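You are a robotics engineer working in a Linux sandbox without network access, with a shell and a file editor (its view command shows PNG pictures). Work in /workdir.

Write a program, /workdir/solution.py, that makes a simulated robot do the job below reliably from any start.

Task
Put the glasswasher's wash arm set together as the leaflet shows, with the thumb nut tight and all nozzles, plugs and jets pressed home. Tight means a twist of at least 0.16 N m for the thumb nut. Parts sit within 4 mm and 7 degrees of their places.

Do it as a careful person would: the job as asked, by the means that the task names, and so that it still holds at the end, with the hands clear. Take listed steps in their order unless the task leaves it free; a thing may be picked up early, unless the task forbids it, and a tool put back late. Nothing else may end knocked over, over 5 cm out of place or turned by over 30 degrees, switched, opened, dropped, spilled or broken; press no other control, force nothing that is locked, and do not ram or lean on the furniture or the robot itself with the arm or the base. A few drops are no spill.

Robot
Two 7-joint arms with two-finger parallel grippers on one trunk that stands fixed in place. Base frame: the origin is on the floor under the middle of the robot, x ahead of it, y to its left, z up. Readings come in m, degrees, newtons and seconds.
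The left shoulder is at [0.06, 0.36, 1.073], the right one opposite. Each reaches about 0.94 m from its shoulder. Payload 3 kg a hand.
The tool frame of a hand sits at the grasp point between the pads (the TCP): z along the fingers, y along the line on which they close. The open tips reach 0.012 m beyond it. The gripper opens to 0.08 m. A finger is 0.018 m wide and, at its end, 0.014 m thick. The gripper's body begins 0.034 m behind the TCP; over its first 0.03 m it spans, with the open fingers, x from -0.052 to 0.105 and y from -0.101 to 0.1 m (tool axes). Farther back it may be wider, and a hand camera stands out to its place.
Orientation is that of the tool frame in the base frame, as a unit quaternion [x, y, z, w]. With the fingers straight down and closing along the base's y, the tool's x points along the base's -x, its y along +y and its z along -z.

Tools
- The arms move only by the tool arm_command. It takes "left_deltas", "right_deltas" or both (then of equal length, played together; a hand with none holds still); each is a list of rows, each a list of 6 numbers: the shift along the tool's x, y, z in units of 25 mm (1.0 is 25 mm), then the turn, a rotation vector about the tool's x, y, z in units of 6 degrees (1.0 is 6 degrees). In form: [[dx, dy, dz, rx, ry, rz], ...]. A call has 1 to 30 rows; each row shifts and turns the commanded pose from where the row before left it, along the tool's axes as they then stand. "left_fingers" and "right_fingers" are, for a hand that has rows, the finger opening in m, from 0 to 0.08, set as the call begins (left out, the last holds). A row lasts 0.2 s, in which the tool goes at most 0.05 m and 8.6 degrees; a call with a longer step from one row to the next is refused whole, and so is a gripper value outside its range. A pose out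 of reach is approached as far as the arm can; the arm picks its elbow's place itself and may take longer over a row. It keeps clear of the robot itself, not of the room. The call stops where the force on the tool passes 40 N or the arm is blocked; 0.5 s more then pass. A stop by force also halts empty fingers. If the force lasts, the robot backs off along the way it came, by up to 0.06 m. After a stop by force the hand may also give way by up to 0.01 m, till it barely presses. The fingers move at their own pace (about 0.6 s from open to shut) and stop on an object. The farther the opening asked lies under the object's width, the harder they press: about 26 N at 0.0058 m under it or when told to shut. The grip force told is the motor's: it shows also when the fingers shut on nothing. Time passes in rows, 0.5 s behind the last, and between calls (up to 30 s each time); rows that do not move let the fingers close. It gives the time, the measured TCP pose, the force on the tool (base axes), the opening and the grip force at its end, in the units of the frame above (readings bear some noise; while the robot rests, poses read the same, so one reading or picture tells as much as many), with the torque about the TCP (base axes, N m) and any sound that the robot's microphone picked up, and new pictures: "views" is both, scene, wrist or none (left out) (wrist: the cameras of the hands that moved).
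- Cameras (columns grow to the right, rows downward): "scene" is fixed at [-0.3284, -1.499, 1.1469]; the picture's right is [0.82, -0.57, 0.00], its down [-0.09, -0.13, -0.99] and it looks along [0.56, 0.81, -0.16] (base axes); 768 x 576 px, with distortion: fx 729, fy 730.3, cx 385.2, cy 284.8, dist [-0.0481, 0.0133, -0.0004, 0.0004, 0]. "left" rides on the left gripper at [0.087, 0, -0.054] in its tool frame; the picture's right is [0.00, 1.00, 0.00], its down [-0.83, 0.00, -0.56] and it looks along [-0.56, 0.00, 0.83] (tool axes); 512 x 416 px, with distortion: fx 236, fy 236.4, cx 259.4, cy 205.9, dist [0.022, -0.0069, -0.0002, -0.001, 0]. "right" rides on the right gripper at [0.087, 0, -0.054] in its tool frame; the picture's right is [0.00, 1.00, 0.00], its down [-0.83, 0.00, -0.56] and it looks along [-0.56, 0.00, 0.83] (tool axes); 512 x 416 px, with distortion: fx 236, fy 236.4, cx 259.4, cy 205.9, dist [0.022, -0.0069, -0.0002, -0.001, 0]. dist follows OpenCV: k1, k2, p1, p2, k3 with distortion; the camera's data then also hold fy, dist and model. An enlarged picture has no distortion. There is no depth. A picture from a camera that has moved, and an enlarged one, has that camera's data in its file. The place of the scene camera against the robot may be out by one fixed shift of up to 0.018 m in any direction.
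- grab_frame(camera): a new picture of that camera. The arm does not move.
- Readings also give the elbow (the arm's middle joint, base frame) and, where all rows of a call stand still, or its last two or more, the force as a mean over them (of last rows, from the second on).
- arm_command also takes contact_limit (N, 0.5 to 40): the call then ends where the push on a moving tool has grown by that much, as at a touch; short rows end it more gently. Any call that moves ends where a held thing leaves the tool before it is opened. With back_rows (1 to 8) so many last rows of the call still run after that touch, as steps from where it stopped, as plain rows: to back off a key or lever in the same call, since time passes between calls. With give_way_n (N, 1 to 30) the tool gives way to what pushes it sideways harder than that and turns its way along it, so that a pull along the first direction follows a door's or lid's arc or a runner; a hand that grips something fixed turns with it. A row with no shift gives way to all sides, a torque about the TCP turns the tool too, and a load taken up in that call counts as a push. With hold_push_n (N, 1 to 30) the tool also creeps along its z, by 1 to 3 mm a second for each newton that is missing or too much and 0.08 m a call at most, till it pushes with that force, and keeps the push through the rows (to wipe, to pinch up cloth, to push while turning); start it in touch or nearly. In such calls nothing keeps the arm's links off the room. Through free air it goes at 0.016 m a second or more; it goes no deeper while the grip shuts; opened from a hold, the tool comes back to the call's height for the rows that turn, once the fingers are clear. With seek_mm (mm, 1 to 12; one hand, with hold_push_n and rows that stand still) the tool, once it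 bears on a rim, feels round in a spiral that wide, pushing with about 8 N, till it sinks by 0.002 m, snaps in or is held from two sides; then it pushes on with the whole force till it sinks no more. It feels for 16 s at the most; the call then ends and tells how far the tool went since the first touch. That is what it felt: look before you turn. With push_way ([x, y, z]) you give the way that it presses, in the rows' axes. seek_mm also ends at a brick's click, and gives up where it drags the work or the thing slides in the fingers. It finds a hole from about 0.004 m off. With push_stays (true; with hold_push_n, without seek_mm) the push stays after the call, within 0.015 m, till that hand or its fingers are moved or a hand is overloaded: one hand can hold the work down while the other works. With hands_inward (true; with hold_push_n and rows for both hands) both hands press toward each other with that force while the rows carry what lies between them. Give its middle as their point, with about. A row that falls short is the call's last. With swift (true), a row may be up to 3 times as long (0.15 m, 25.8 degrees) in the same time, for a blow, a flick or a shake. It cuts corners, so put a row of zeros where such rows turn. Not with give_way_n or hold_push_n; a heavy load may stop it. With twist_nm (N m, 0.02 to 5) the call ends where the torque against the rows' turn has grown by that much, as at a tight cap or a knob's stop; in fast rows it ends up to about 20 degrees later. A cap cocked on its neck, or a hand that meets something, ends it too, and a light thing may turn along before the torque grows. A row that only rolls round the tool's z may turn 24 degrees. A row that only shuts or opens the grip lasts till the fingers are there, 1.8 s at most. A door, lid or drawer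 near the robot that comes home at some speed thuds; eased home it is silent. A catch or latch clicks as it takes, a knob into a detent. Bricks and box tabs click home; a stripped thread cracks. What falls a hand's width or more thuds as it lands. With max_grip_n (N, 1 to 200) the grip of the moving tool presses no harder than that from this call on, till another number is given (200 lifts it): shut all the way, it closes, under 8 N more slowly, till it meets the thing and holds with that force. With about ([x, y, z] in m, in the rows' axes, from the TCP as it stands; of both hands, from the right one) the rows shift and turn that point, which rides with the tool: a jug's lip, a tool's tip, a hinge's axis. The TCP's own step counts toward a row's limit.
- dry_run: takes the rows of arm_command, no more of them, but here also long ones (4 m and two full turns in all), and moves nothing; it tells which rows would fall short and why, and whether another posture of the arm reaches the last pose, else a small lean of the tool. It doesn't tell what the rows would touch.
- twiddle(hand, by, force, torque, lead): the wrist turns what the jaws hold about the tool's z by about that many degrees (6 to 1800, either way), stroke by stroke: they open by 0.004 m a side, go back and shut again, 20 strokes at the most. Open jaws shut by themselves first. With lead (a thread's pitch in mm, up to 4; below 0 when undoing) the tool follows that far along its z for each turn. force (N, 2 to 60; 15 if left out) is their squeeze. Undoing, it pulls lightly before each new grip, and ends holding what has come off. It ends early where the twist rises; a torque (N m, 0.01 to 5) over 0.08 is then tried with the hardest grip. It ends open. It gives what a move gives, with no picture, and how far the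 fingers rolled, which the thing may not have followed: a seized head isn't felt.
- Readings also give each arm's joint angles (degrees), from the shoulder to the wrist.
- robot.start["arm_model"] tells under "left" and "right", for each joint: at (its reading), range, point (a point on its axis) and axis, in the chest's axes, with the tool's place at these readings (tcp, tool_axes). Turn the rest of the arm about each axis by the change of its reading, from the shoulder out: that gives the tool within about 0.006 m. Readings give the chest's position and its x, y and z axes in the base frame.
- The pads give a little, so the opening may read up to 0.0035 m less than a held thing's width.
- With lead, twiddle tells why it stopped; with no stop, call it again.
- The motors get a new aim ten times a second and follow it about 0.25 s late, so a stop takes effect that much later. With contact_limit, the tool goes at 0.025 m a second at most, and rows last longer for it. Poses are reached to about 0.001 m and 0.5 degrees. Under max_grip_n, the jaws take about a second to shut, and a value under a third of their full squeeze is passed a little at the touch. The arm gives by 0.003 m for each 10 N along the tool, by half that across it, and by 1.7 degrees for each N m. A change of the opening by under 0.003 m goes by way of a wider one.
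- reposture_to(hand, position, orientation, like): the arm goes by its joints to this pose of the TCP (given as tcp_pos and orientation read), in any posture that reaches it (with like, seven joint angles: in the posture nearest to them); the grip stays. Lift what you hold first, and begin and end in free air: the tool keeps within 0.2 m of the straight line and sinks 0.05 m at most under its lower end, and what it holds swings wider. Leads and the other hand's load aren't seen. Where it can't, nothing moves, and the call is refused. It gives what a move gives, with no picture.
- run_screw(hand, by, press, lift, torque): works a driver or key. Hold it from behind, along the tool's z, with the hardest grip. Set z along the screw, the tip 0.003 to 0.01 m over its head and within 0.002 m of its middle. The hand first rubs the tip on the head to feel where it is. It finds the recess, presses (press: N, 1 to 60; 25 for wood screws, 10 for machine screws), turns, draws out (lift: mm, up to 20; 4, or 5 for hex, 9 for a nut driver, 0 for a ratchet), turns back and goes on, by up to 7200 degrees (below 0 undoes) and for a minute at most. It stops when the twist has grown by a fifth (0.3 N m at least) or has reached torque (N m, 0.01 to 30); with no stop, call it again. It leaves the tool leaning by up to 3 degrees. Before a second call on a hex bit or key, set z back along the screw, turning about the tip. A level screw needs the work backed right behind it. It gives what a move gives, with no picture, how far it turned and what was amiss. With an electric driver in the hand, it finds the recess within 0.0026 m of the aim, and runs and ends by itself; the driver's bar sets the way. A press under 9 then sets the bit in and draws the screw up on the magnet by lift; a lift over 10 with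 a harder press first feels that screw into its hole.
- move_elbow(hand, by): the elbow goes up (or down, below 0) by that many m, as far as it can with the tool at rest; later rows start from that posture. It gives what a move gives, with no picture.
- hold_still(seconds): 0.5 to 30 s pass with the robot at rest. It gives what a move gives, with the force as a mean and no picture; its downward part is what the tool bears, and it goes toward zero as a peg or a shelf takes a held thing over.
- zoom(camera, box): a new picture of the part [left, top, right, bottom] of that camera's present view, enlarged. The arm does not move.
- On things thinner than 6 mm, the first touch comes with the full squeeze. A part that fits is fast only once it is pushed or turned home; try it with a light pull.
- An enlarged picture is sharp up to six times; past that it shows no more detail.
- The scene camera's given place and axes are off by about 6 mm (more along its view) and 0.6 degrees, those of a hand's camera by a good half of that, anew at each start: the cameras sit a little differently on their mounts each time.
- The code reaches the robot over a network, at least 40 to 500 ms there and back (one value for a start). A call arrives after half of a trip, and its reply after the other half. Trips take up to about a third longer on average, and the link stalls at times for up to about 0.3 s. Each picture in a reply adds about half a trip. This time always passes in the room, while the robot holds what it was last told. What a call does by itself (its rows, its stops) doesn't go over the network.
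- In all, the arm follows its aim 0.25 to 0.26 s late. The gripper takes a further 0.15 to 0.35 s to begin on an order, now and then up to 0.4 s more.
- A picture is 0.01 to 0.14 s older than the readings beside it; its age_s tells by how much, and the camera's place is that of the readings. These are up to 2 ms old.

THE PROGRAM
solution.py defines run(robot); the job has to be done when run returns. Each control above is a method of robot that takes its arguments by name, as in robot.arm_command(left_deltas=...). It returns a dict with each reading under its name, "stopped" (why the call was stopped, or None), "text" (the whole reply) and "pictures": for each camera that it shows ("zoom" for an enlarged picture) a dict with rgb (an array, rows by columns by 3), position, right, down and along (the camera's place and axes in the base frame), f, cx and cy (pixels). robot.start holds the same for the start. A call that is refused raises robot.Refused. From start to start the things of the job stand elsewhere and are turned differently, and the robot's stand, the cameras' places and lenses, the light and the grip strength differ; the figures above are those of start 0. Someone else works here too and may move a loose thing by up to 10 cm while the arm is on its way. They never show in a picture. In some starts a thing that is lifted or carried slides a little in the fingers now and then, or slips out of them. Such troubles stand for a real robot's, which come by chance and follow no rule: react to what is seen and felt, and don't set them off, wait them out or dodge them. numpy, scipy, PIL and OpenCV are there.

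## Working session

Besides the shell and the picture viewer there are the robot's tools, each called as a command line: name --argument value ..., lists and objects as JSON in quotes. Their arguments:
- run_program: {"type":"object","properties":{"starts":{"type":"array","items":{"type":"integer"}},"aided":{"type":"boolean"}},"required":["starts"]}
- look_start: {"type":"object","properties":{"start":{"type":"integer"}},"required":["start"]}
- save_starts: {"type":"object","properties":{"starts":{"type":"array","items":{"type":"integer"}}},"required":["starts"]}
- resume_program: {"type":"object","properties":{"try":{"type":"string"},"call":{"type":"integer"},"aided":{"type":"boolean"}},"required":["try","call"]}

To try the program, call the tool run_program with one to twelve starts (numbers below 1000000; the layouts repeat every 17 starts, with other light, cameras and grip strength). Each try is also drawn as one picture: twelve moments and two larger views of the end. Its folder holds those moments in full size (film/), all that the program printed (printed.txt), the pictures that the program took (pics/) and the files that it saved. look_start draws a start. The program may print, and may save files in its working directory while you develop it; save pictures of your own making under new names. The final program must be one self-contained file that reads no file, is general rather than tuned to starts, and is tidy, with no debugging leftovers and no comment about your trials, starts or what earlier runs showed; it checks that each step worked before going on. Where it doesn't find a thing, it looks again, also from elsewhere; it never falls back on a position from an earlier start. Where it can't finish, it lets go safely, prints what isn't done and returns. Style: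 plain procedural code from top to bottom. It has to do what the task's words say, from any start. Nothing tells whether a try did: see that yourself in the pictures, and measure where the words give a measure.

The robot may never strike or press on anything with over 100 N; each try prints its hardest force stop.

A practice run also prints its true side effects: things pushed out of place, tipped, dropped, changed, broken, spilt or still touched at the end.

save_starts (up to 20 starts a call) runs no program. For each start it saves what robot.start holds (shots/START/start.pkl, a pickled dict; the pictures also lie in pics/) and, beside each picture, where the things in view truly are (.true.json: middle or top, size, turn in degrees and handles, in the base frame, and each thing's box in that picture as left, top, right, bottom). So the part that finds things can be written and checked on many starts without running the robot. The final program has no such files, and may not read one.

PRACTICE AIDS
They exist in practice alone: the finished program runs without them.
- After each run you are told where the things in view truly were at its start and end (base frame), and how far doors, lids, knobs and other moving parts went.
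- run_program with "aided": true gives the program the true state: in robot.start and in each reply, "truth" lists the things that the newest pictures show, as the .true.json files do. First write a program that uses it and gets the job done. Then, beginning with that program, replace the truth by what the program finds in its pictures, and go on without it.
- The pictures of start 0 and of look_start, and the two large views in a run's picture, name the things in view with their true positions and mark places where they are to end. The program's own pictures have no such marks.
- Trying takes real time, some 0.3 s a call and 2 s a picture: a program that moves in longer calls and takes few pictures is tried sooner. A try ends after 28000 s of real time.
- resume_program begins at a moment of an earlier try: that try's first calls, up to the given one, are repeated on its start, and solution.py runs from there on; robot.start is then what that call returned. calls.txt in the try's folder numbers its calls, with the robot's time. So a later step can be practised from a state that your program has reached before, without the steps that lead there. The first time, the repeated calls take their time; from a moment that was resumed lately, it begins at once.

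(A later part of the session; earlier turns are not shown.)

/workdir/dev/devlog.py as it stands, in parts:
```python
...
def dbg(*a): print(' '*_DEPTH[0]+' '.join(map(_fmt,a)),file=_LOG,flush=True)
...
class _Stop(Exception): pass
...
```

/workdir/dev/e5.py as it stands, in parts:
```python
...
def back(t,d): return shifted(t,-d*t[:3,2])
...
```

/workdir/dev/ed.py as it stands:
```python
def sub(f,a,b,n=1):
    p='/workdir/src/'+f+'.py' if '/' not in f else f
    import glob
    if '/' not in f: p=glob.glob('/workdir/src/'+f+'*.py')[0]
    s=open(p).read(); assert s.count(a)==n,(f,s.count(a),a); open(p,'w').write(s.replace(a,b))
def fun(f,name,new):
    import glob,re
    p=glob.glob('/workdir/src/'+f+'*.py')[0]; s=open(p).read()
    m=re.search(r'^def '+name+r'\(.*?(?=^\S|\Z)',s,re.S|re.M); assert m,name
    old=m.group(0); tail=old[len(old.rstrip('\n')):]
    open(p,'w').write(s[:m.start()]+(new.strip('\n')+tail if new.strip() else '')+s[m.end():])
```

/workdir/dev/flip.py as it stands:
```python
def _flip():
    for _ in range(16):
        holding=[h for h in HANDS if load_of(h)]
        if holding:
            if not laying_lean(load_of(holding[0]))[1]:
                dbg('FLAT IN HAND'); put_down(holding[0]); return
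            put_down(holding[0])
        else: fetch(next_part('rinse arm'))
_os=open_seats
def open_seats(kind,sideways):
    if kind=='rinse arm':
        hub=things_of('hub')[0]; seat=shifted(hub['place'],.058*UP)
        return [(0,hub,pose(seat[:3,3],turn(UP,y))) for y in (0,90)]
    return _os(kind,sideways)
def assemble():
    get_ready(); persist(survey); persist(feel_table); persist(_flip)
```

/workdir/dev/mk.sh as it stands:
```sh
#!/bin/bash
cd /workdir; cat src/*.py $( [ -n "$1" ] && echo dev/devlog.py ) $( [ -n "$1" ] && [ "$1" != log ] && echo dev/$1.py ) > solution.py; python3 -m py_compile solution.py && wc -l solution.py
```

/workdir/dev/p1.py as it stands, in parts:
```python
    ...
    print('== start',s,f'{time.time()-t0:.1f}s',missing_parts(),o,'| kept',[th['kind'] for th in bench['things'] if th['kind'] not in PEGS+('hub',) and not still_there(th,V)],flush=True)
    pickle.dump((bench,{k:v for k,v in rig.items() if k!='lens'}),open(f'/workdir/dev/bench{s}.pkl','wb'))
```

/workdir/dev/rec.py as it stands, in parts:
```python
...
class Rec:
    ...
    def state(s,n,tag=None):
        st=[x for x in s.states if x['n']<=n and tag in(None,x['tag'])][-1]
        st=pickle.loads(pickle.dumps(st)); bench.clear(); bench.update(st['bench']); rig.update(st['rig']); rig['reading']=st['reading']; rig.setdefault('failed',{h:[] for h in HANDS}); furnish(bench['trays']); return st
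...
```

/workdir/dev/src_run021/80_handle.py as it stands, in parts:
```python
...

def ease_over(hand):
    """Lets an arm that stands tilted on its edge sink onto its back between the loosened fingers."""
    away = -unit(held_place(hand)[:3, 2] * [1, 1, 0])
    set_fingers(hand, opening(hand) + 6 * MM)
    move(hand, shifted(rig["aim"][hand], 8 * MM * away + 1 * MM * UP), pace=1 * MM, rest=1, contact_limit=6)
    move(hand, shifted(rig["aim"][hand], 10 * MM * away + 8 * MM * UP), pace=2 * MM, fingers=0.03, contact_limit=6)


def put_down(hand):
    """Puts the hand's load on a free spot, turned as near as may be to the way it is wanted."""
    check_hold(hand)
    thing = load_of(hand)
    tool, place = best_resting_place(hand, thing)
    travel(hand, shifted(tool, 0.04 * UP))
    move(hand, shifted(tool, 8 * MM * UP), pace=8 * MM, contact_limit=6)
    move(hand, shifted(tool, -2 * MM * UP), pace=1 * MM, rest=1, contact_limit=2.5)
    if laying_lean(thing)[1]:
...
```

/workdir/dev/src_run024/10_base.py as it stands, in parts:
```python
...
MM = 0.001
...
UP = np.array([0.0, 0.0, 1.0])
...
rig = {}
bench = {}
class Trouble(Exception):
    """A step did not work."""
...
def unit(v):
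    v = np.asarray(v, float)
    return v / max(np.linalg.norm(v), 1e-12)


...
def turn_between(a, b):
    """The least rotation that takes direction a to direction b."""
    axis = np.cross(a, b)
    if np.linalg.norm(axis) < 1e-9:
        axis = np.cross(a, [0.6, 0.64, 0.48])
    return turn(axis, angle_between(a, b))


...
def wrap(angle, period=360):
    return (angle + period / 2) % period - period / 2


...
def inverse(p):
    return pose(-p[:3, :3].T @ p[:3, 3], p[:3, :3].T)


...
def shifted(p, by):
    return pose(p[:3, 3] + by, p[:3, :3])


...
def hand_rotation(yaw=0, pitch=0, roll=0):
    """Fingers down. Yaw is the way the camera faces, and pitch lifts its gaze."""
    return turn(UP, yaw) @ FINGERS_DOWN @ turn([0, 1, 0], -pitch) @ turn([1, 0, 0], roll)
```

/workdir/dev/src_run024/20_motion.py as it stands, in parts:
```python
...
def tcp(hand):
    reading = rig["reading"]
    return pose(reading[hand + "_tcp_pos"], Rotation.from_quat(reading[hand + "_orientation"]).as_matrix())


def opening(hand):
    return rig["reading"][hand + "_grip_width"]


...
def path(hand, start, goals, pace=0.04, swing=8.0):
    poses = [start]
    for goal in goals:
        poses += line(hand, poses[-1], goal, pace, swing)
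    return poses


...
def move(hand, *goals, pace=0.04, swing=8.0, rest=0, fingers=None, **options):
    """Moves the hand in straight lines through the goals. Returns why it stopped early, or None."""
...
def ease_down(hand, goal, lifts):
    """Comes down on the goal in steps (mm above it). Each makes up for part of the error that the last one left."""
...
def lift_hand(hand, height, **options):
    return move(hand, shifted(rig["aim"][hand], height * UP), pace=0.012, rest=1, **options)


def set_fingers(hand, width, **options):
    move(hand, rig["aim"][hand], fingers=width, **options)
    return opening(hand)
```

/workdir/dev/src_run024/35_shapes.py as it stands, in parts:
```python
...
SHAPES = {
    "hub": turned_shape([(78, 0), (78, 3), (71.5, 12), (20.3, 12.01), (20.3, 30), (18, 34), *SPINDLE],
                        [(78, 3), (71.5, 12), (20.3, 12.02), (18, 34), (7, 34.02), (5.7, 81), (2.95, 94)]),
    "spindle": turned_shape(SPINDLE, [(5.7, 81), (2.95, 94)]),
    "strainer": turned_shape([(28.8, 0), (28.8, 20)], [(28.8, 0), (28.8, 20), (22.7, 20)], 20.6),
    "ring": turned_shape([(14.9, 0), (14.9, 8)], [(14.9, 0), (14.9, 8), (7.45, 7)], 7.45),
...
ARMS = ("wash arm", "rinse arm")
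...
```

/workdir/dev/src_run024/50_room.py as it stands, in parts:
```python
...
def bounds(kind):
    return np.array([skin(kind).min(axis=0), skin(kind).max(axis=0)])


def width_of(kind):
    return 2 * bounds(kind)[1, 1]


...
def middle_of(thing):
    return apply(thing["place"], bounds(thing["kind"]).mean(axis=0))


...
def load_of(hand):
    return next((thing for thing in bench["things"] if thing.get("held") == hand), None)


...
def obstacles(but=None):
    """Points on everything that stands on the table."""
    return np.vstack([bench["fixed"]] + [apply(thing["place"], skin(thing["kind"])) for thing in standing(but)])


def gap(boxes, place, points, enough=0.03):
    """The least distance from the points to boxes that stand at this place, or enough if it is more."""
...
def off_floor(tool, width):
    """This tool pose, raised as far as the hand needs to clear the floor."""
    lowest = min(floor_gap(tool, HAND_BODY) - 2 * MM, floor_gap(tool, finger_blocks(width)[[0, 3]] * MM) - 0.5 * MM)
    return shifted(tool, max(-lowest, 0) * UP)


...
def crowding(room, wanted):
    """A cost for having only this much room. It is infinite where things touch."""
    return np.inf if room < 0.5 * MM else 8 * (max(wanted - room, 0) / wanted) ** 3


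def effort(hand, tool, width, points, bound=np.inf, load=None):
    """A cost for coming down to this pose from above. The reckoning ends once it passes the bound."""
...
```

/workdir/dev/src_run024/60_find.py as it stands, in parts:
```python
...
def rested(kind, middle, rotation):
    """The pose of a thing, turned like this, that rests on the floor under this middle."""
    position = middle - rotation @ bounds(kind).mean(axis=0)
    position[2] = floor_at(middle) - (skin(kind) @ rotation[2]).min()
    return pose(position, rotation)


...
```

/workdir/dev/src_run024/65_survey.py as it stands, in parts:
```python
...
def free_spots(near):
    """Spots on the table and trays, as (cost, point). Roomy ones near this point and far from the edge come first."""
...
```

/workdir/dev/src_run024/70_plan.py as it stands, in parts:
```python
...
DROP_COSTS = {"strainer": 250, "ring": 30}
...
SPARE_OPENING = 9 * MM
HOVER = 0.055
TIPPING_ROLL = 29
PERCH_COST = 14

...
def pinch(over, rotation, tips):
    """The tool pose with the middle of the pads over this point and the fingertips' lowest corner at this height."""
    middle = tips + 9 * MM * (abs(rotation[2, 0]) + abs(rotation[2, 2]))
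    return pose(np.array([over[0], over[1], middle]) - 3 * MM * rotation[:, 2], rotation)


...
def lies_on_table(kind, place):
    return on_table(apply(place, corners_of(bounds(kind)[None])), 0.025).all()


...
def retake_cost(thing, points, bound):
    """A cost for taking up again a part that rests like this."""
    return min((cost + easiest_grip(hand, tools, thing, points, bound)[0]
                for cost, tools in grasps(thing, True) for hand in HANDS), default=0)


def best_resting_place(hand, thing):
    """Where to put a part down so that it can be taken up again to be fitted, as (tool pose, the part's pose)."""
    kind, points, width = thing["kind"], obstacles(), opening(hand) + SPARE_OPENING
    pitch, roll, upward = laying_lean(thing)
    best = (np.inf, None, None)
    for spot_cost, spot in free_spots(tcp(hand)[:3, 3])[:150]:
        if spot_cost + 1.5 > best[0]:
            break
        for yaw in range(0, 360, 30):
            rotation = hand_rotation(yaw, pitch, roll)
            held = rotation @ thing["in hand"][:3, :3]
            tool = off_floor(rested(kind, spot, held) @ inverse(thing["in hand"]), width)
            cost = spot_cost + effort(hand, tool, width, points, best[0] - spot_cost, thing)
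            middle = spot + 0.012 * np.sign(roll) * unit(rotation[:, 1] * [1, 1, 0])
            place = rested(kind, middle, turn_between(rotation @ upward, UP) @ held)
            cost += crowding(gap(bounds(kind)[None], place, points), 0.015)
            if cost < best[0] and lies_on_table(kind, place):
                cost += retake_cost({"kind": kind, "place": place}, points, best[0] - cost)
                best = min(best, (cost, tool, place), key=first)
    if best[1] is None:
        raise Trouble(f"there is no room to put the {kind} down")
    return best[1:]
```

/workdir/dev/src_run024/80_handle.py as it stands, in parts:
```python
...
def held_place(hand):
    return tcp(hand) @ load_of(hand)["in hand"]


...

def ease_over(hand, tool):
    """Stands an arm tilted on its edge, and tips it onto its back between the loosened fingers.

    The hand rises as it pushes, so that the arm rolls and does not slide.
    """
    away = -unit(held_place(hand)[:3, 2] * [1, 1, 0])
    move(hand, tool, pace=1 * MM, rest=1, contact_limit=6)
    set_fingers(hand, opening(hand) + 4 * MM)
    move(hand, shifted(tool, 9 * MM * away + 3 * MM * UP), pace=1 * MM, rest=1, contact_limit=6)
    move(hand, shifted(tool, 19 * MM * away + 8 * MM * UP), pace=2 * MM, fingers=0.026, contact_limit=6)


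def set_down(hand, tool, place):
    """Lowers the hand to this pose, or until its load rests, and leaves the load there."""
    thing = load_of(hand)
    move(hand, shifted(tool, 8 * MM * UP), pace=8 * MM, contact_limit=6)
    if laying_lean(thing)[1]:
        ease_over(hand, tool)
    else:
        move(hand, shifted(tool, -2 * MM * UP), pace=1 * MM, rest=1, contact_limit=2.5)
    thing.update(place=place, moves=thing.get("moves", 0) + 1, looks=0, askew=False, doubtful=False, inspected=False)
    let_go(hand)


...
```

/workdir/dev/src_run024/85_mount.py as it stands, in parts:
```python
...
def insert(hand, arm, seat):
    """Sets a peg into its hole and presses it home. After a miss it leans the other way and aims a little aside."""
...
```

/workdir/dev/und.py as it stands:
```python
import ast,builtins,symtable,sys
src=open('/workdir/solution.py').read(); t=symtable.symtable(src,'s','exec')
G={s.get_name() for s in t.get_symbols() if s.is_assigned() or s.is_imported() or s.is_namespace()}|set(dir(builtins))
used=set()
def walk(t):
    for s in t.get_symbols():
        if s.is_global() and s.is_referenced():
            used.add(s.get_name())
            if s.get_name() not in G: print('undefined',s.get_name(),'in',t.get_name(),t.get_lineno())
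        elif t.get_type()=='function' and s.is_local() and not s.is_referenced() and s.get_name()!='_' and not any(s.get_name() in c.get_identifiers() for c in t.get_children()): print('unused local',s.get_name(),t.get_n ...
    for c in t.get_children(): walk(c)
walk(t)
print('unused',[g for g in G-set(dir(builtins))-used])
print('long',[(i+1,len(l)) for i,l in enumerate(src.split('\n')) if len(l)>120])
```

```bash
cd /workdir; python3 - <<'E'
import sys
sys.path.insert(0,'/workdir/dev')
from ed import *
sub('70','TIPPING_ROLL = 29\n','TIPPING_OPENING = 0.04\n')
fun('70','laying_lean','''def held_on_side(thing):
    return thing["kind"] in ARMS and abs(thing["in hand"][1, 2]) > 0.82


def laying_lean(thing):
    """The hand's pitch for putting its load down, and what will point up (tool frame) once that rests."""
    axes = thing["in hand"][:3, :3]
    if thing["kind"] in ARMS:
        return -wrap(np.degrees(np.arctan2(axes[2, 0], axes[0, 0])), 180), axes[:, 2]
    upright = np.degrees(np.arctan2(-axes[0, 2], -axes[2, 2])) if abs(axes[1, 2]) < 0.7 else 0
    pitch = upright if -52 < upright < 34 or thing["kind"] in DROP_COSTS else upright - 90 * np.sign(upright)
    pitch = np.clip(pitch, -47, 30)
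    upward = hand_rotation(0, pitch)[2]
    along = upward @ axes[:, 2]
    return pitch, np.sign(along) * axes[:, 2] if abs(along) > 0.7 else upward - along * axes[:, 2]
''')
fun('70','best_resting_place','''def best_resting_place(hand, thing):
    """Where to put a part down so that it can be taken up again to be fitted, as (tool pose, the part's pose).

    An arm that is held on its side needs room to be tipped onto its back.
    """
    kind, points, tipped = thing["kind"], obstacles(), held_on_side(thing)
    width = TIPPING_OPENING if tipped else opening(hand) + SPARE_OPENING
    pitch, upward = laying_lean(thing)
    best = (np.inf, None, None)
    for spot_cost, spot in free_spots(tcp(hand)[:3, 3])[:150]:
        if spot_cost + 1.5 > best[0]:
            break
        for yaw in range(0, 360, 30):
            rotation = hand_rotation(yaw, pitch)
            held = rotation @ thing["in hand"][:3, :3]
            tool = off_floor(rested(kind, spot, held) @ inverse(thing["in hand"]), width)
            cost = spot_cost + effort(hand, tool, width, points, best[0] - spot_cost, thing)
            middle = spot - 0.018 * tipped * held[:, 2]
            place = rested(kind, middle, turn_between(rotation @ upward, UP) @ held)
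            cost += crowding(gap(bounds(kind)[None], place, points), 0.015)
            if tipped:
                cost += effort(hand, pinch(middle, rotation, spot[2] + 0.015), 0.08, points, best[0])
            if cost < best[0] and lies_on_table(kind, place):
                cost += retake_cost({"kind": kind, "place": place}, points, best[0] - cost)
                best = min(best, (cost, tool, place), key=first)
    if best[1] is None:
        raise Trouble(f"there is no room to put the {kind} down")
    return best[1:]
''')
fun('80','ease_over','''def ease_over(hand):
    """Tips an arm that has been stood on its side onto its back, with one fingertip high on its upper face.

    The fingertip rises as it pushes, so that the arm rolls and does not slide.
    """
    kind, place, rotation = load_of(hand)["kind"], held_place(hand), rig["aim"][hand][:3, :3]
    height, depth = width_of(kind), SHAPES[kind]["boxes"][0, 1, 2]
    away, diagonal = -unit(place[:3, 2] * [1, 1, 0]), np.hypot(height, depth)
    way = ((-depth - 5 * MM, height - 8 * MM), (-depth / 2, diagonal - 3.5 * MM), (5 * MM, diagonal - 1 * MM))
    tools = [pinch(place[:3, 3] + (push + TIPPING_OPENING / 2) * away, rotation, bench["table"] + tips)
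             for push, tips in way]
    set_fingers(hand, TIPPING_OPENING)
    move(hand, tools[0], pace=5 * MM, contact_limit=6)
    ease_down(hand, tools[0], (0, 0))
    move(hand, *tools[1:], pace=1 * MM, rest=2, contact_limit=6)
''')
sub('80','''    if laying_lean(thing)[1]:
        ease_over(hand, tool)
    else:
        move(hand, shifted(tool, -2 * MM * UP), pace=1 * MM, rest=1, contact_limit=2.5)
''','''    move(hand, shifted(tool, -2 * MM * UP), pace=1 * MM, rest=1, contact_limit=2.5)
    if held_on_side(thing):
        ease_over(hand)
''')
E
sed -i 's/laying_lean(load_of(holding\[0\]))\[1\]/held_on_side(load_of(holding[0]))/; s/range(16)/range(8)/' dev/flip.py
cat >> dev/flip.py <<'E'
_eo=ease_over
def ease_over(hand):
    p=held_place(hand); _eo(hand)
    r=rig['robot'].grab_frame(camera=hand)
    t=[x for x in r.get('truth',[]) if x['name']=='rinse arm']
    if t:
        c=np.array(t[0]['centre']); dbg('RESULT z',c[2],'x',round((c-p[:3,3])@-p[:3,2]*1000,1))
        if c[2]<.749 and rig['robot'].start['left_ft_force'][0]>0: lift_hand(hand,.08); raise _Stop()
def stand_clear(): pass
E
grep -n "hand_rotation(" src/* | grep -n "roll"; grep -n "def lies_on_table" -A7 src/*; dev/mk.sh flip; python3 dev/und.py | grep -v "unused local" | head
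```

```text
1:src/10_base.py:100:def hand_rotation(yaw=0, pitch=0, roll=0):
src/70_plan.py:292:def lies_on_table(kind, place):
src/70_plan.py-293-    return on_table(apply(place, corners_of(bounds(kind)[None])), 0.025).all()
src/70_plan.py-294-
src/70_plan.py-295-
src/70_plan.py-296-def held_on_side(thing):
src/70_plan.py-297-    return thing["kind"] in ARMS and abs(thing["in hand"][1, 2]) > 0.82
src/70_plan.py-298-
src/70_plan.py-299-
2694 solution.py
unused []
long [(2584, 152), (2603, 130), (2605, 152), (2608, 225), (2615, 133), (2616, 193), (2628, 192), (2632, 123), (2636, 163), (2638, 207), (2640, 247), (2650, 122), (2654, 125), (2659, 345), (2660, 207), (2669, 215)]
```

run_program --starts '[13,30,64,81,98,132]' --aided true

```text
start 13: the program ran to its end; ended at 212 s after 127 calls; force stops 0; side effects: none; picture: runs/025_start13/film.png
truly, at the start (base frame, m): spindle hub middle [0.606, 0.101, 0.787], turned 173.0 degrees; intake strainer middle [0.453, 0.103, 0.75], turned 90.0 degrees; bearing ring middle [0.428, 0.029, 0.744], turned -52.0 degrees; bearing ring middle [0.554, 0.247, 0.748], turned 70.0 degrees; wash arm middle [0.603, 0.507, 0.764], turned 13.0 degrees; rinse arm middle [0.363, 0.284, 0.751], turned 90.0 degrees; thumb nut middle [0.575, 0.315, 0.758], turned -94.0 degrees; wash nozzle middle [0.616, -0.449, 0.752], turned -47.0 degrees; wash nozzle middle [0.534, -0.049, 0.752], turned 92.0 degrees; wash nozzle middle [0.519, -0.012, 0.752], turned -157.0 degrees; wash nozzle middle [0.412, -0.07, 0.752], turned 37.0 degrees; wash nozzle middle [0.555, -0.207, 0.756], turned -141.0 degrees; wash nozzle middle [0.78, -0.229, 0.747], turned 116.0 degrees; flushing plug middle [0.401, -0.313, 0.755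], turned -145.0 degrees; flushing plug middle [0.676, -0.457, 0.751], turned -115.0 degrees; rinse jet middle [0.566, -0.313, 0.755], turned 130.0 degrees
truly, at the end (base frame, m): spindle hub middle [0.606, 0.101, 0.787], turned 173.0 degrees; intake strainer middle [0.453, 0.103, 0.75], turned 90.0 degrees; bearing ring middle [0.428, 0.029, 0.744], turned -52.0 degrees; bearing ring middle [0.554, 0.247, 0.748], turned 70.0 degrees; wash arm middle [0.603, 0.507, 0.764], turned 13.0 degrees; rinse arm middle [0.81, 0.394, 0.751], turned 60.0 degrees; thumb nut middle [0.575, 0.315, 0.758], turned -94.0 degrees; wash nozzle middle [0.616, -0.449, 0.752], turned -47.0 degrees; wash nozzle middle [0.534, -0.049, 0.752], turned 92.0 degrees; wash nozzle middle [0.519, -0.012, 0.752], turned -157.0 degrees; wash nozzle middle [0.412, -0.07, 0.752], turned 37.0 degrees; wash nozzle middle [0.555, -0.207, 0.756], turned -141.0 degrees; wash nozzle middle [0.78, -0.229, 0.747], turned 116.0 degrees; flushing plug middle [0.401, -0.313, 0.755], turned -145.0 degrees; flushing plug middle [0.676, -0.457, 0.751], turned -115.0 degrees; rinse jet middle [0.566, -0.313, 0.755], turned 130.0 degrees
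Trouble: the rinse arm is not where it was.
Not fitted: 1 x wash arm, 1 x rinse arm, 1 x strainer, 6 x nozzle, 2 x plug, 4 x jet, 1 x nut, 2 x ring.

start 30: the program ran to its end; ended at 148 s after 90 calls; force stops 0; side effects: none; picture: runs/025_start30/film.png
truly, at the start (base frame, m): spindle hub middle [0.606, 0.101, 0.787], turned 173.0 degrees; intake strainer middle [0.453, 0.103, 0.75], turned 90.0 degrees; bearing ring middle [0.428, 0.029, 0.744], turned -52.0 degrees; bearing ring middle [0.554, 0.247, 0.748], turned 70.0 degrees; wash arm middle [0.602, 0.508, 0.764], turned 13.0 degrees; rinse arm middle [0.363, 0.284, 0.751], turned 90.0 degrees; thumb nut middle [0.575, 0.315, 0.758], turned -94.0 degrees; wash nozzle middle [0.616, -0.448, 0.752], turned -47.0 degrees; wash nozzle middle [0.534, -0.049, 0.752], turned 92.0 degrees; wash nozzle middle [0.519, -0.012, 0.752], turned -157.0 degrees; wash nozzle middle [0.412, -0.07, 0.752], turned 37.0 degrees; wash nozzle middle [0.555, -0.207, 0.756], turned -141.0 degrees; wash nozzle middle [0.78, -0.229, 0.747], turned 116.0 degrees; flushing plug middle [0.402, -0.313, 0.755], turned -145.0 degrees; flushing plug middle [0.677, -0.457, 0.751], turned -115.0 degrees; rinse jet middle [0.566, -0.313, 0.755], turned 130.0 degrees
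truly, at the end (base frame, m): spindle hub middle [0.606, 0.101, 0.787], turned 173.0 degrees; intake strainer middle [0.453, 0.103, 0.75], turned 90.0 degrees; bearing ring middle [0.428, 0.029, 0.744], turned -52.0 degrees; bearing ring middle [0.554, 0.247, 0.748], turned 70.0 degrees; wash arm middle [0.602, 0.508, 0.764], turned 13.0 degrees; rinse arm middle [0.808, 0.399, 0.751], turned 60.0 degrees; thumb nut middle [0.575, 0.315, 0.758], turned -94.0 degrees; wash nozzle middle [0.616, -0.448, 0.752], turned -47.0 degrees; wash nozzle middle [0.534, -0.049, 0.752], turned 92.0 degrees; wash nozzle middle [0.519, -0.012, 0.752], turned -157.0 degrees; wash nozzle middle [0.412, -0.07, 0.752], turned 37.0 degrees; wash nozzle middle [0.555, -0.207, 0.756], turned -141.0 degrees; wash nozzle middle [0.78, -0.229, 0.747], turned 116.0 degrees; flushing plug middle [0.402, -0.313, 0.755], turned -145.0 degrees; flushing plug middle [0.677, -0.457, 0.751], turned -115.0 degrees; rinse jet middle [0.566, -0.313, 0.755], turned 130.0 degrees
Not fitted: 1 x wash arm, 1 x rinse arm, 1 x strainer, 6 x nozzle, 2 x plug, 4 x jet, 1 x nut, 2 x ring.

start 64: the program ran to its end; ended at 251 s after 152 calls; force stops 0; side effects: none; picture: runs/025_start64/film.png
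truly, at the start (base frame, m): spindle hub middle [0.606, 0.101, 0.787], turned 173.0 degrees; intake strainer middle [0.453, 0.103, 0.75], turned 90.0 degrees; bearing ring middle [0.428, 0.029, 0.744], turned -52.0 degrees; bearing ring middle [0.554, 0.247, 0.748], turned 70.0 degrees; wash arm middle [0.603, 0.507, 0.764], turned 13.0 degrees; thumb nut middle [0.575, 0.315, 0.758], turned -94.0 degrees; wash nozzle middle [0.616, -0.449, 0.752], turned -47.0 degrees; wash nozzle middle [0.534, -0.049, 0.752], turned 92.0 degrees; wash nozzle middle [0.519, -0.012, 0.752], turned -157.0 degrees; wash nozzle middle [0.412, -0.07, 0.752], turned 37.0 degrees; wash nozzle middle [0.555, -0.207, 0.756], turned -141.0 degrees; wash nozzle middle [0.78, -0.229, 0.747], turned 116.0 degrees; flushing plug middle [0.401, -0.313, 0.755], turned -145.0 degrees; flushing plug middle [0.676, -0.457, 0.751], turned -115.0 degrees; rinse jet middle [0.566, -0.313, 0.755], turned 130.0 degrees; rinse jet middle [0.596, -0.286, 0.755], turned 3.0 degrees
truly, at the end (base frame, m): spindle hub middle [0.606, 0.101, 0.787], turned 173.0 degrees; intake strainer middle [0.453, 0.103, 0.75], turned 90.0 degrees; bearing ring middle [0.428, 0.029, 0.744], turned -52.0 degrees; bearing ring middle [0.554, 0.247, 0.748], turned 70.0 degrees; wash arm middle [0.602, 0.508, 0.764], turned 13.0 degrees; rinse arm middle [0.8, 0.4, 0.751], turned -90.0 degrees; thumb nut middle [0.575, 0.315, 0.758], turned -94.0 degrees; wash nozzle middle [0.616, -0.449, 0.752], turned -47.0 degrees; wash nozzle middle [0.534, -0.049, 0.752], turned 92.0 degrees; wash nozzle middle [0.519, -0.012, 0.752], turned -157.0 degrees; wash nozzle middle [0.412, -0.07, 0.752], turned 37.0 degrees; wash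 nozzle middle [0.555, -0.207, 0.756], turned -141.0 degrees; wash nozzle middle [0.78, -0.229, 0.747], turned 116.0 degrees; flushing plug middle [0.401, -0.313, 0.755], turned -145.0 degrees; flushing plug middle [0.676, -0.457, 0.751], turned -115.0 degrees; rinse jet middle [0.566, -0.313, 0.755], turned 130.0 degrees
Trouble: the fingers did not get hold of the rinse arm.
Not fitted: 1 x wash arm, 1 x rinse arm, 1 x strainer, 6 x nozzle, 2 x plug, 4 x jet, 1 x nut, 2 x ring.

start 81: the program ran to its end; ended at 303 s after 162 calls; force stops 0; side effects: none; picture: runs/025_start81/film.png
truly, at the start (base frame, m): spindle hub middle [0.606, 0.101, 0.787], turned 173.0 degrees; intake strainer middle [0.453, 0.103, 0.75], turned 90.0 degrees; bearing ring middle [0.428, 0.029, 0.744], turned -52.0 degrees; bearing ring middle [0.554, 0.247, 0.748], turned 70.0 degrees; wash arm middle [0.603, 0.507, 0.764], turned 13.0 degrees; rinse arm middle [0.363, 0.284, 0.751], turned 90.0 degrees; thumb nut middle [0.575, 0.315, 0.758], turned -94.0 degrees; wash nozzle middle [0.616, -0.449, 0.752], turned -47.0 degrees; wash nozzle middle [0.534, -0.049, 0.752], turned 92.0 degrees; wash nozzle middle [0.519, -0.012, 0.752], turned -157.0 degrees; wash nozzle middle [0.412, -0.07, 0.752], turned 37.0 degrees; wash nozzle middle [0.555, -0.207, 0.756], turned -141.0 degrees; wash nozzle middle [0.78, -0.229, 0.747], turned 116.0 degrees; flushing plug middle [0.401, -0.313, 0.755], turned -145.0 degrees; flushing plug middle [0.676, -0.457, 0.751], turned -115.0 degrees; rinse jet middle [0.566, -0.313, 0.755], turned 130.0 degrees
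truly, at the end (base frame, m): spindle hub middle [0.606, 0.101, 0.787], turned 173.0 degrees; intake strainer middle [0.471, 0.163, 0.75], turned 92.0 degrees; bearing ring middle [0.428, 0.029, 0.744], turned -52.0 degrees; bearing ring middle [0.554, 0.247, 0.748], turned 70.0 degrees; wash arm middle [0.603, 0.507, 0.764], turned 13.0 degrees; rinse arm middle [0.805, 0.399, 0.747], turned -90.0 degrees; thumb nut middle [0.575, 0.315, 0.758], turned -94.0 degrees; wash nozzle middle [0.616, -0.449, 0.752], turned -47.0 degrees; wash nozzle middle [0.534, -0.049, 0.752], turned 92.0 degrees; wash nozzle middle [0.519, -0.012, 0.752], turned -157.0 degrees; wash nozzle middle [0.412, -0.07, 0.752], turned 37.0 degrees; wash nozzle middle [0.555, -0.207, 0.756], turned -141.0 degrees; wash nozzle middle [0.78, -0.229, 0.747], turned 116.0 degrees; flushing plug middle [0.401, -0.313, 0.755], turned -145.0 degrees; flushing plug middle [0.676, -0.457, 0.751], turned -115.0 degrees; rinse jet middle [0.566, -0.313, 0.755], turned 130.0 degrees
Trouble: the fingers met something on their way down.
Trouble: the rinse arm is not where it was.
Trouble: the rinse arm has slipped out of the fingers.
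Not fitted: 1 x wash arm, 1 x rinse arm, 1 x strainer, 6 x nozzle, 2 x plug, 4 x jet, 1 x nut, 2 x ring.

start 98: the program ran to its end; ended at 178 s after 90 calls; force stops 0; side effects: none; picture: runs/025_start98/film.png
truly, at the start (base frame, m): spindle hub middle [0.606, 0.101, 0.787], turned 173.0 degrees; intake strainer middle [0.453, 0.103, 0.75], turned 90.0 degrees; bearing ring middle [0.428, 0.029, 0.744], turned -52.0 degrees; bearing ring middle [0.554, 0.247, 0.748], turned 70.0 degrees; wash arm middle [0.602, 0.508, 0.764], turned 13.0 degrees; thumb nut middle [0.575, 0.315, 0.758], turned -94.0 degrees; wash nozzle middle [0.616, -0.448, 0.752], turned -47.0 degrees; wash nozzle middle [0.534, -0.049, 0.752], turned 92.0 degrees; wash nozzle middle [0.519, -0.012, 0.752], turned -157.0 degrees; wash nozzle middle [0.412, -0.07, 0.752], turned 37.0 degrees; wash nozzle middle [0.555, -0.207, 0.756], turned -141.0 degrees; wash nozzle middle [0.78, -0.229, 0.747], turned 116.0 degrees; flushing plug middle [0.402, -0.313, 0.755], turned -145.0 degrees; flushing plug middle [0.677, -0.457, 0.751], turned -115.0 degrees; rinse jet middle [0.566, -0.313, 0.755], turned 130.0 degrees; rinse jet middle [0.596, -0.286, 0.755], turned 3.0 degrees
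truly, at the end (base frame, m): spindle hub middle [0.606, 0.101, 0.787], turned 173.0 degrees; intake strainer middle [0.453, 0.103, 0.75], turned 90.0 degrees; bearing ring middle [0.428, 0.029, 0.744], turned -52.0 degrees; bearing ring middle [0.554, 0.247, 0.748], turned 70.0 degrees; wash arm middle [0.602, 0.508, 0.764], turned 13.0 degrees; rinse arm middle [0.811, 0.396, 0.751], turned 60.0 degrees; thumb nut middle [0.575, 0.315, 0.758], turned -94.0 degrees; wash nozzle middle [0.616, -0.448, 0.752], turned -47.0 degrees; wash nozzle middle [0.534, -0.049, 0.752], turned 92.0 degrees; wash nozzle middle [0.519, -0.012, 0.752], turned -157.0 degrees; wash nozzle middle [0.412, -0.07, 0.752], turned 37.0 degrees; wash nozzle middle [0.555, -0.207, 0.756], turned -141.0 degrees; wash nozzle middle [0.78, -0.229, 0.747], turned 116.0 degrees; flushing plug middle [0.402, -0.313, 0.755], turned -145.0 degrees; flushing plug middle [0.677, -0.457, 0.751], turned -115.0 degrees; rinse jet middle [0.566, -0.313, 0.755], turned 130.0 degrees
Not fitted: 1 x wash arm, 1 x rinse arm, 1 x strainer, 6 x nozzle, 2 x plug, 4 x jet, 1 x nut, 2 x ring.

start 132: the program ran to its end; ended at 149 s after 90 calls; force stops 0; side effects: none; picture: runs/025_start132/film.png
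truly, at the start (base frame, m): spindle hub middle [0.606, 0.101, 0.787], turned 173.0 degrees; intake strainer middle [0.453, 0.103, 0.75], turned 90.0 degrees; bearing ring middle [0.428, 0.029, 0.744], turned -52.0 degrees; bearing ring middle [0.554, 0.247, 0.748], turned 70.0 degrees; wash arm middle [0.602, 0.508, 0.764], turned 13.0 degrees; rinse arm middle [0.363, 0.284, 0.751], turned 90.0 degrees; thumb nut middle [0.575, 0.315, 0.758], turned -94.0 degrees; wash nozzle middle [0.616, -0.448, 0.752], turned -47.0 degrees; wash nozzle middle [0.534, -0.049, 0.752], turned 92.0 degrees; wash nozzle middle [0.519, -0.012, 0.752], turned -157.0 degrees; wash nozzle middle [0.412, -0.07, 0.752], turned 37.0 degrees; wash nozzle middle [0.555, -0.207, 0.756], turned -141.0 degrees; wash nozzle middle [0.78, -0.229, 0.747], turned 116.0 degrees; flushing plug middle [0.402, -0.313, 0.755], turned -145.0 degrees; flushing plug middle [0.677, -0.457, 0.751], turned -115.0 degrees; rinse jet middle [0.566, -0.313, 0.755], turned 130.0 degrees
truly, at the end (base frame, m): spindle hub middle [0.606, 0.101, 0.787], turned 173.0 degrees; intake strainer middle [0.453, 0.103, 0.75], turned 90.0 degrees; bearing ring middle [0.428, 0.029, 0.744], turned -52.0 degrees; bearing ring middle [0.554, 0.247, 0.748], turned 70.0 degrees; wash arm middle [0.602, 0.508, 0.764], turned 13.0 degrees; rinse arm middle [0.812, 0.397, 0.751], turned 60.0 degrees; thumb nut middle [0.575, 0.315, 0.758], turned -94.0 degrees; wash nozzle middle [0.616, -0.448, 0.752], turned -47.0 degrees; wash nozzle middle [0.534, -0.049, 0.752], turned 92.0 degrees; wash nozzle middle [0.519, -0.012, 0.752], turned -157.0 degrees; wash nozzle middle [0.412, -0.07, 0.752], turned 37.0 degrees; wash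 nozzle middle [0.555, -0.207, 0.756], turned -141.0 degrees; wash nozzle middle [0.78, -0.229, 0.747], turned 116.0 degrees; flushing plug middle [0.402, -0.313, 0.755], turned -145.0 degrees; flushing plug middle [0.677, -0.457, 0.751], turned -115.0 degrees; rinse jet middle [0.566, -0.313, 0.755], turned 130.0 degrees
Not fitted: 1 x wash arm, 1 x rinse arm, 1 x strainer, 6 x nozzle, 2 x plug, 4 x jet, 1 x nut, 2 x ring.
```

```bash
cd /workdir; grep -h RESULT runs/025_start*/log.txt; grep -B2 -A9 "> ease_over" runs/025_start30/log.txt | sed 's/ q\[.*\]//; s/t=[0-9.]* *//; s/contact_limit=6//' | cut -c1-125 | head -14; grep -n "TROUBLE" -B7 runs/025_start64/log.txt runs/025_start13/log.txt | cut -c18-190; grep -n "def best_drag" -A22 src/70*
```

```text
 RESULT z 0.751 x 4.7
 RESULT z 0.751 x -1.1
 RESULT z 0.751 x -1.4
 RESULT z 0.751 x -0.3
 RESULT z 0.751 x 1.5
 RESULT z 0.751 x -2.8
 RESULT z 0.751 x -0.3
 RESULT z 0.751 x -0.0
 RESULT z 0.751 x -1.7
 RESULT z 0.751 x -1.3
 RESULT z 0.751 x -1.9
 #53 n=4  | l p[804.9, 340.0, 773.5] F[0.3, 0.2, -1.3] T[-0.14, 0.0, -0.01] w13.9 g33.7 
 #54 n=11 contact_limit=2.5 | l p[804.4, 339.7, 765.7] F[0.0, -0.9, -1.0] T[-0.15, -0.01, -0.02] w13.9 g34.2 stopped in row 1
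 > ease_over left
  #55 n=1 fingers=0.04 | l p[804.4, 339.9, 765.9] F[0.2, -0.3, 0.5] T[0.02, 0.04, 0.01] w39.8 g0.1 
  #56 n=13  | l p[812.2, 399.8, 766.1] F[-0.3, 0.2, -0.7] T[-0.01, -0.03, -0.04] w39.8 g0.1 
  #57 n=2 | l p[812.2, 399.7, 766.1] F[1.4, 0.5, -0.1] T[-0.02, 0.0, -0.01] w39.8 g0.0 
  #58 n=2 | l p[812.2, 399.8, 766.1] F[-0.9, 0.1, -0.4] T[-0.03, -0.03, -0.01] w39.8 g0.1 
  #59 n=30  | l p[837.4, 400.1, 776.9] F[0.9, -0.1, 0.5] T[-0.03, -0.03, -0.02] w39.8 g0.0 
 RESULT z 0.751 x 1.5
 > let_go left
  #60 n=2 fingers=0.0488 | l p[837.4, 400.1, 776.9] F[1.0, -0.4, -0.2] T[0.02, -0.01, 0.01] w49.1 g0.2 
  #61 n=13  | l p[836.6, 400.7, 836.4] F[-0.1, -1.2, 0.1] T[-0.04, 0.02, 0.02] w49.1 g0.1 
--
 #78 n=4  | l p[805.2, 401.4, 774.0] F[0.5, -0.1, -1.8] T[0.01, 0.02, -0.01] w13.9 g34.2 
log.txt-132-  fit examine_arm rinse arm v[17, 18] s=0.56 d[-3.7, -2.8, -5.6] r[3.4, 7.2, 0.4] err[-2.7, -3.5, -7.4]
log.txt-133- < examine True 0.1s
log.txt-134- #70 t=109.3  n=1 fingers=0.0 | l p[810.9, 395.1, 757.3] F[0.4, 0.1, 0.5] T[0.02, 0.01, 0.08] w13.8 g38.0 q[1, 59, -6, 77, 15, 39, -134] 
log.txt-135- fit close_on rinse arm v[19] s=0.54 d[-0.5, 0.4, -0.0] r[-4.1, -6.7, -0.5] err[-2.0, -3.8, -8.7]
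log.txt-136- > let_go left
log.txt-137-  #72 t=111.2  n=2 fingers=0.0228 | l p[810.8, 395.1, 756.1] F[0.3, 0.0, 0.2] T[0.03, 0.0, 0.0] w22.9 g0.1 q[1, 59, -6, 77, 15, 39, -134] 
log.txt-138-  #73 t=114.5  n=13 contact_limit=6 | l p[811.0, 395.5, 816.4] F[-0.7, 0.1, 0.6] T[-0.02, 0.0, 0.05] w22.9 g0.1 q[1, 52, -6, 80, 14, 42, -133] 
log.txt:139: !! TROUBLE take the fingers did not get hold of the rinse arm

log.txt-98- fit fit_side other v[13, 14] s=0.24 d[-0.1, -9.8, 0.0] r[-0.0, -0.0, -0.0] 
log.txt-99- fit fit_side other v[13, 14] s=0.53 d[7.0, -0.5, -1.3] r[-0.6, 7.0, -0.2] 
log.txt-100- fit fit_side other v[13, 14] s=0.24 d[-0.1, 0.6, -0.1] r[-0.0, -0.0, 0.0] 
log.txt-101- fit fit_side other v[13, 14] s=0.40 d[-0.5, 0.0, -0.3] r[0.3, 6.5, -0.4] 
log.txt-102- fit fit_side other v[13, 14] s=0.12 d[-0.1, -0.5, 0.0] r[0.0, -0.0, -0.0] 
log.txt-103- fit fit_side other v[13, 14] s=0.33 d[-7.4, -1.8, -0.3] r[0.5, -0.9, 1.6] 
log.txt-104- fit fit_side other v[13, 14] s=0.35 d[-0.2, -11.8, -0.0] r[-0.0, -0.0, -0.0] 
log.txt:105: !! TROUBLE inspect_side the rinse arm is not where it was
235:def best_drag(thing):
236-    """The easiest way to draw a part into the open, as (cost, hand, tool pose, shift).
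237-
238-    The lowest edge of the shut fingertips comes down on the part, best a little behind its top.
239-    """
240-    points, top, box = obstacles(but=thing), top_of(thing), bounds(thing["kind"])[None]
241-    way = max((0.025 * level(yaw) for yaw in YAWS),
242-              key=lambda way: sum(gap(box, shifted(thing["place"], share * way), points) for share in (0.25, 0.5, 1)))
243-    best = (np.inf, None, None, way)
244-    for cost, behind in ((0, 3 * MM), (1, 1 * MM), (5, -3 * MM), (7, -6 * MM)):
245-        for pitch, hand in itertools.product((0, 20, -20) if behind > 0 else (0,), HANDS):
246-            edge = np.array([7 * np.sign(pitch), 0, 11.5]) * MM
247-            rotations = [hand_rotation(yaw, pitch) for yaw in YAWS]
248-            tools = [pose(top - behind * unit(way) - rotation @ edge, rotation) for rotation in rotations]
249-            more, tool = easiest(hand, tools, 0.0, points, best[0] - cost)
250-            best = min(best, (cost + more, hand, tool, way), key=first)
251-    return best
252-
253-
254-def best_hub_place(thing):
255-    """A free place near the hub's own that leaves more room to a part beside its foot, or None."""
256-    hub, points = things_of("hub")[0]["place"], obstacles()
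257-    foot, apart = width_of("hub") / 2, np.linalg.norm(middle_of(thing)[:2] - hub[:2, 3])
```

```bash
cd /workdir; cp -r src dev/src_run025; cp dev/src_run024/*.py src/; python3 - <<'E'
import sys
sys.path.insert(0,'/workdir/dev')
from ed import *
fun('80','ease_over','''def ease_over(hand, tool):
    """Stands an arm tilted on its edge, and tips it onto its back by drawing it along as the fingers loosen.

    The hand then rises slowly, so that an arm that still leans on the upper finger rolls over, too.
    """
    away = -unit(held_place(hand)[:3, 2] * [1, 1, 0])
    move(hand, shifted(tool, -4 * MM * UP), pace=1 * MM, rest=1, contact_limit=4.5)
    start = rig["aim"][hand]
    move(hand, shifted(start, 0.018 * away), shifted(start, TIPPING_WAY * away + 5.5 * MM * UP), pace=0.01,
         fingers=opening(hand) + 5 * MM)
''')
sub('70','TIPPING_ROLL = 29\n','TIPPING_ROLL = 29\nTIPPING_WAY = 0.045\n')
sub('70','''            middle = spot + 0.012 * np.sign(roll) * unit(rotation[:, 1] * [1, 1, 0])
            place = rested(kind, middle, turn_between(rotation @ upward, UP) @ held)
''','''            way = TIPPING_WAY * np.sign(roll) * unit(rotation[:, 1] * [1, 1, 0])
            cost += effort(hand, shifted(tool, way), width, points, best[0] - cost, thing) if roll else 0
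            place = rested(kind, spot + way / 2, turn_between(rotation @ upward, UP) @ held)
''')
E
python3 - <<'E'
s=open('/workdir/dev/flip.py').read()
s=s.replace('held_on_side(load_of(holding[0]))','laying_lean(load_of(holding[0]))[1]').replace('def ease_over(hand):','def ease_over(hand,tool):').replace('_eo(hand)','_eo(hand,tool)').replace("(c-p[:3,3])@-p[:3,2]","(c-middle_of(dict(kind='rinse arm',place=p)))@-unit(p[:3,2]*[1,1,0])").replace("[0]>0:","[0]>-.2:")
open('/workdir/dev/flip.py','w').write(s)
E
grep -n "def clearances" -A14 src/50*; grep -n "def crowding" -A4 src/50*; dev/mk.sh flip; cd dev; cat > t1.py <<'E'
from rec import *
import time
for st in (13,47,132):
    R=Rec('024',st)
    for s in [x for x in R.states if x['tag']=='best_resting_place'][:2]:
        R.state(s['n']) if 'n' in s else None
        th=load_of('left')
        if th:
            t=time.time(); tool,pl=best_resting_place('left',th); print(st,tool[:3,3].round(3),tool[:3,2].round(2),pl[:3,3].round(3),round(time.time()-t,1))
E
python3 t1.py
```

```text
180:def clearances(tool, width, points, load=None):
181-    """How near the hand's body comes to these points or the table, and how near the fingers and their load come."""
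182-    body = min(floor_gap(tool, HAND_BODY), gap(HAND_BODY, tool, points))
183-    fingers = gap(finger_blocks(width) * MM, tool, points)
184-    if load:
185-        fingers = min(fingers, gap(bounds(load["kind"])[None], tool @ load["in hand"], points))
186-    return body, fingers
187-
188-
189-def twist(hand, tool):
190-    """How far the arm's last joint is from the middle of its range at this pose."""
191-    return heading(hand, tool) - bearing(tool[:3, 3] - shoulder(hand)) + 45 * SIDE[hand]
192-
193-
194-def strain(hand, tool):
207:def crowding(room, wanted):
208-    """A cost for having only this much room. It is infinite where things touch."""
209-    return np.inf if room < 0.5 * MM else 8 * (max(wanted - room, 0) / wanted) ** 3
210-
211-
2686 solution.py
13 [0.856 0.529 0.768] [ 0.42 -0.24 -0.87] [0.812 0.484 0.74 ] 1.8
13 [0.857 0.549 0.767] [ 0.24  0.42 -0.87] [0.821 0.553 0.74 ] 4.1
47 [0.503 0.582 0.767] [-0.01 -0.48 -0.87] [0.503 0.597 0.74 ] 3.9
47 [0.803 0.446 0.755] [-0.   -0.01 -1.  ] [0.804 0.476 0.74 ] 0.5
132 [0.854 0.53  0.766] [ 0.42 -0.24 -0.87] [0.811 0.486 0.74 ] 3.2
132 [0.851 0.555 0.767] [ 0.25  0.42 -0.87] [0.819 0.556 0.74 ] 3.9/workdir/src/70_plan.py:334: RuntimeWarning: invalid value encountered in scalar subtract
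  cost += effort(hand, shifted(tool, way), width, points, best[0] - cost, thing) if roll else 0
```

```bash
cd /workdir; python3 - <<'E'
import sys
sys.path.insert(0,'/workdir/dev')
from ed import *
sub('70','width, points, best[0] - cost, thing) if roll else 0','width, points, best[0], thing) if roll else 0')
E
dev/mk.sh flip
```

```text
2686 solution.py
```

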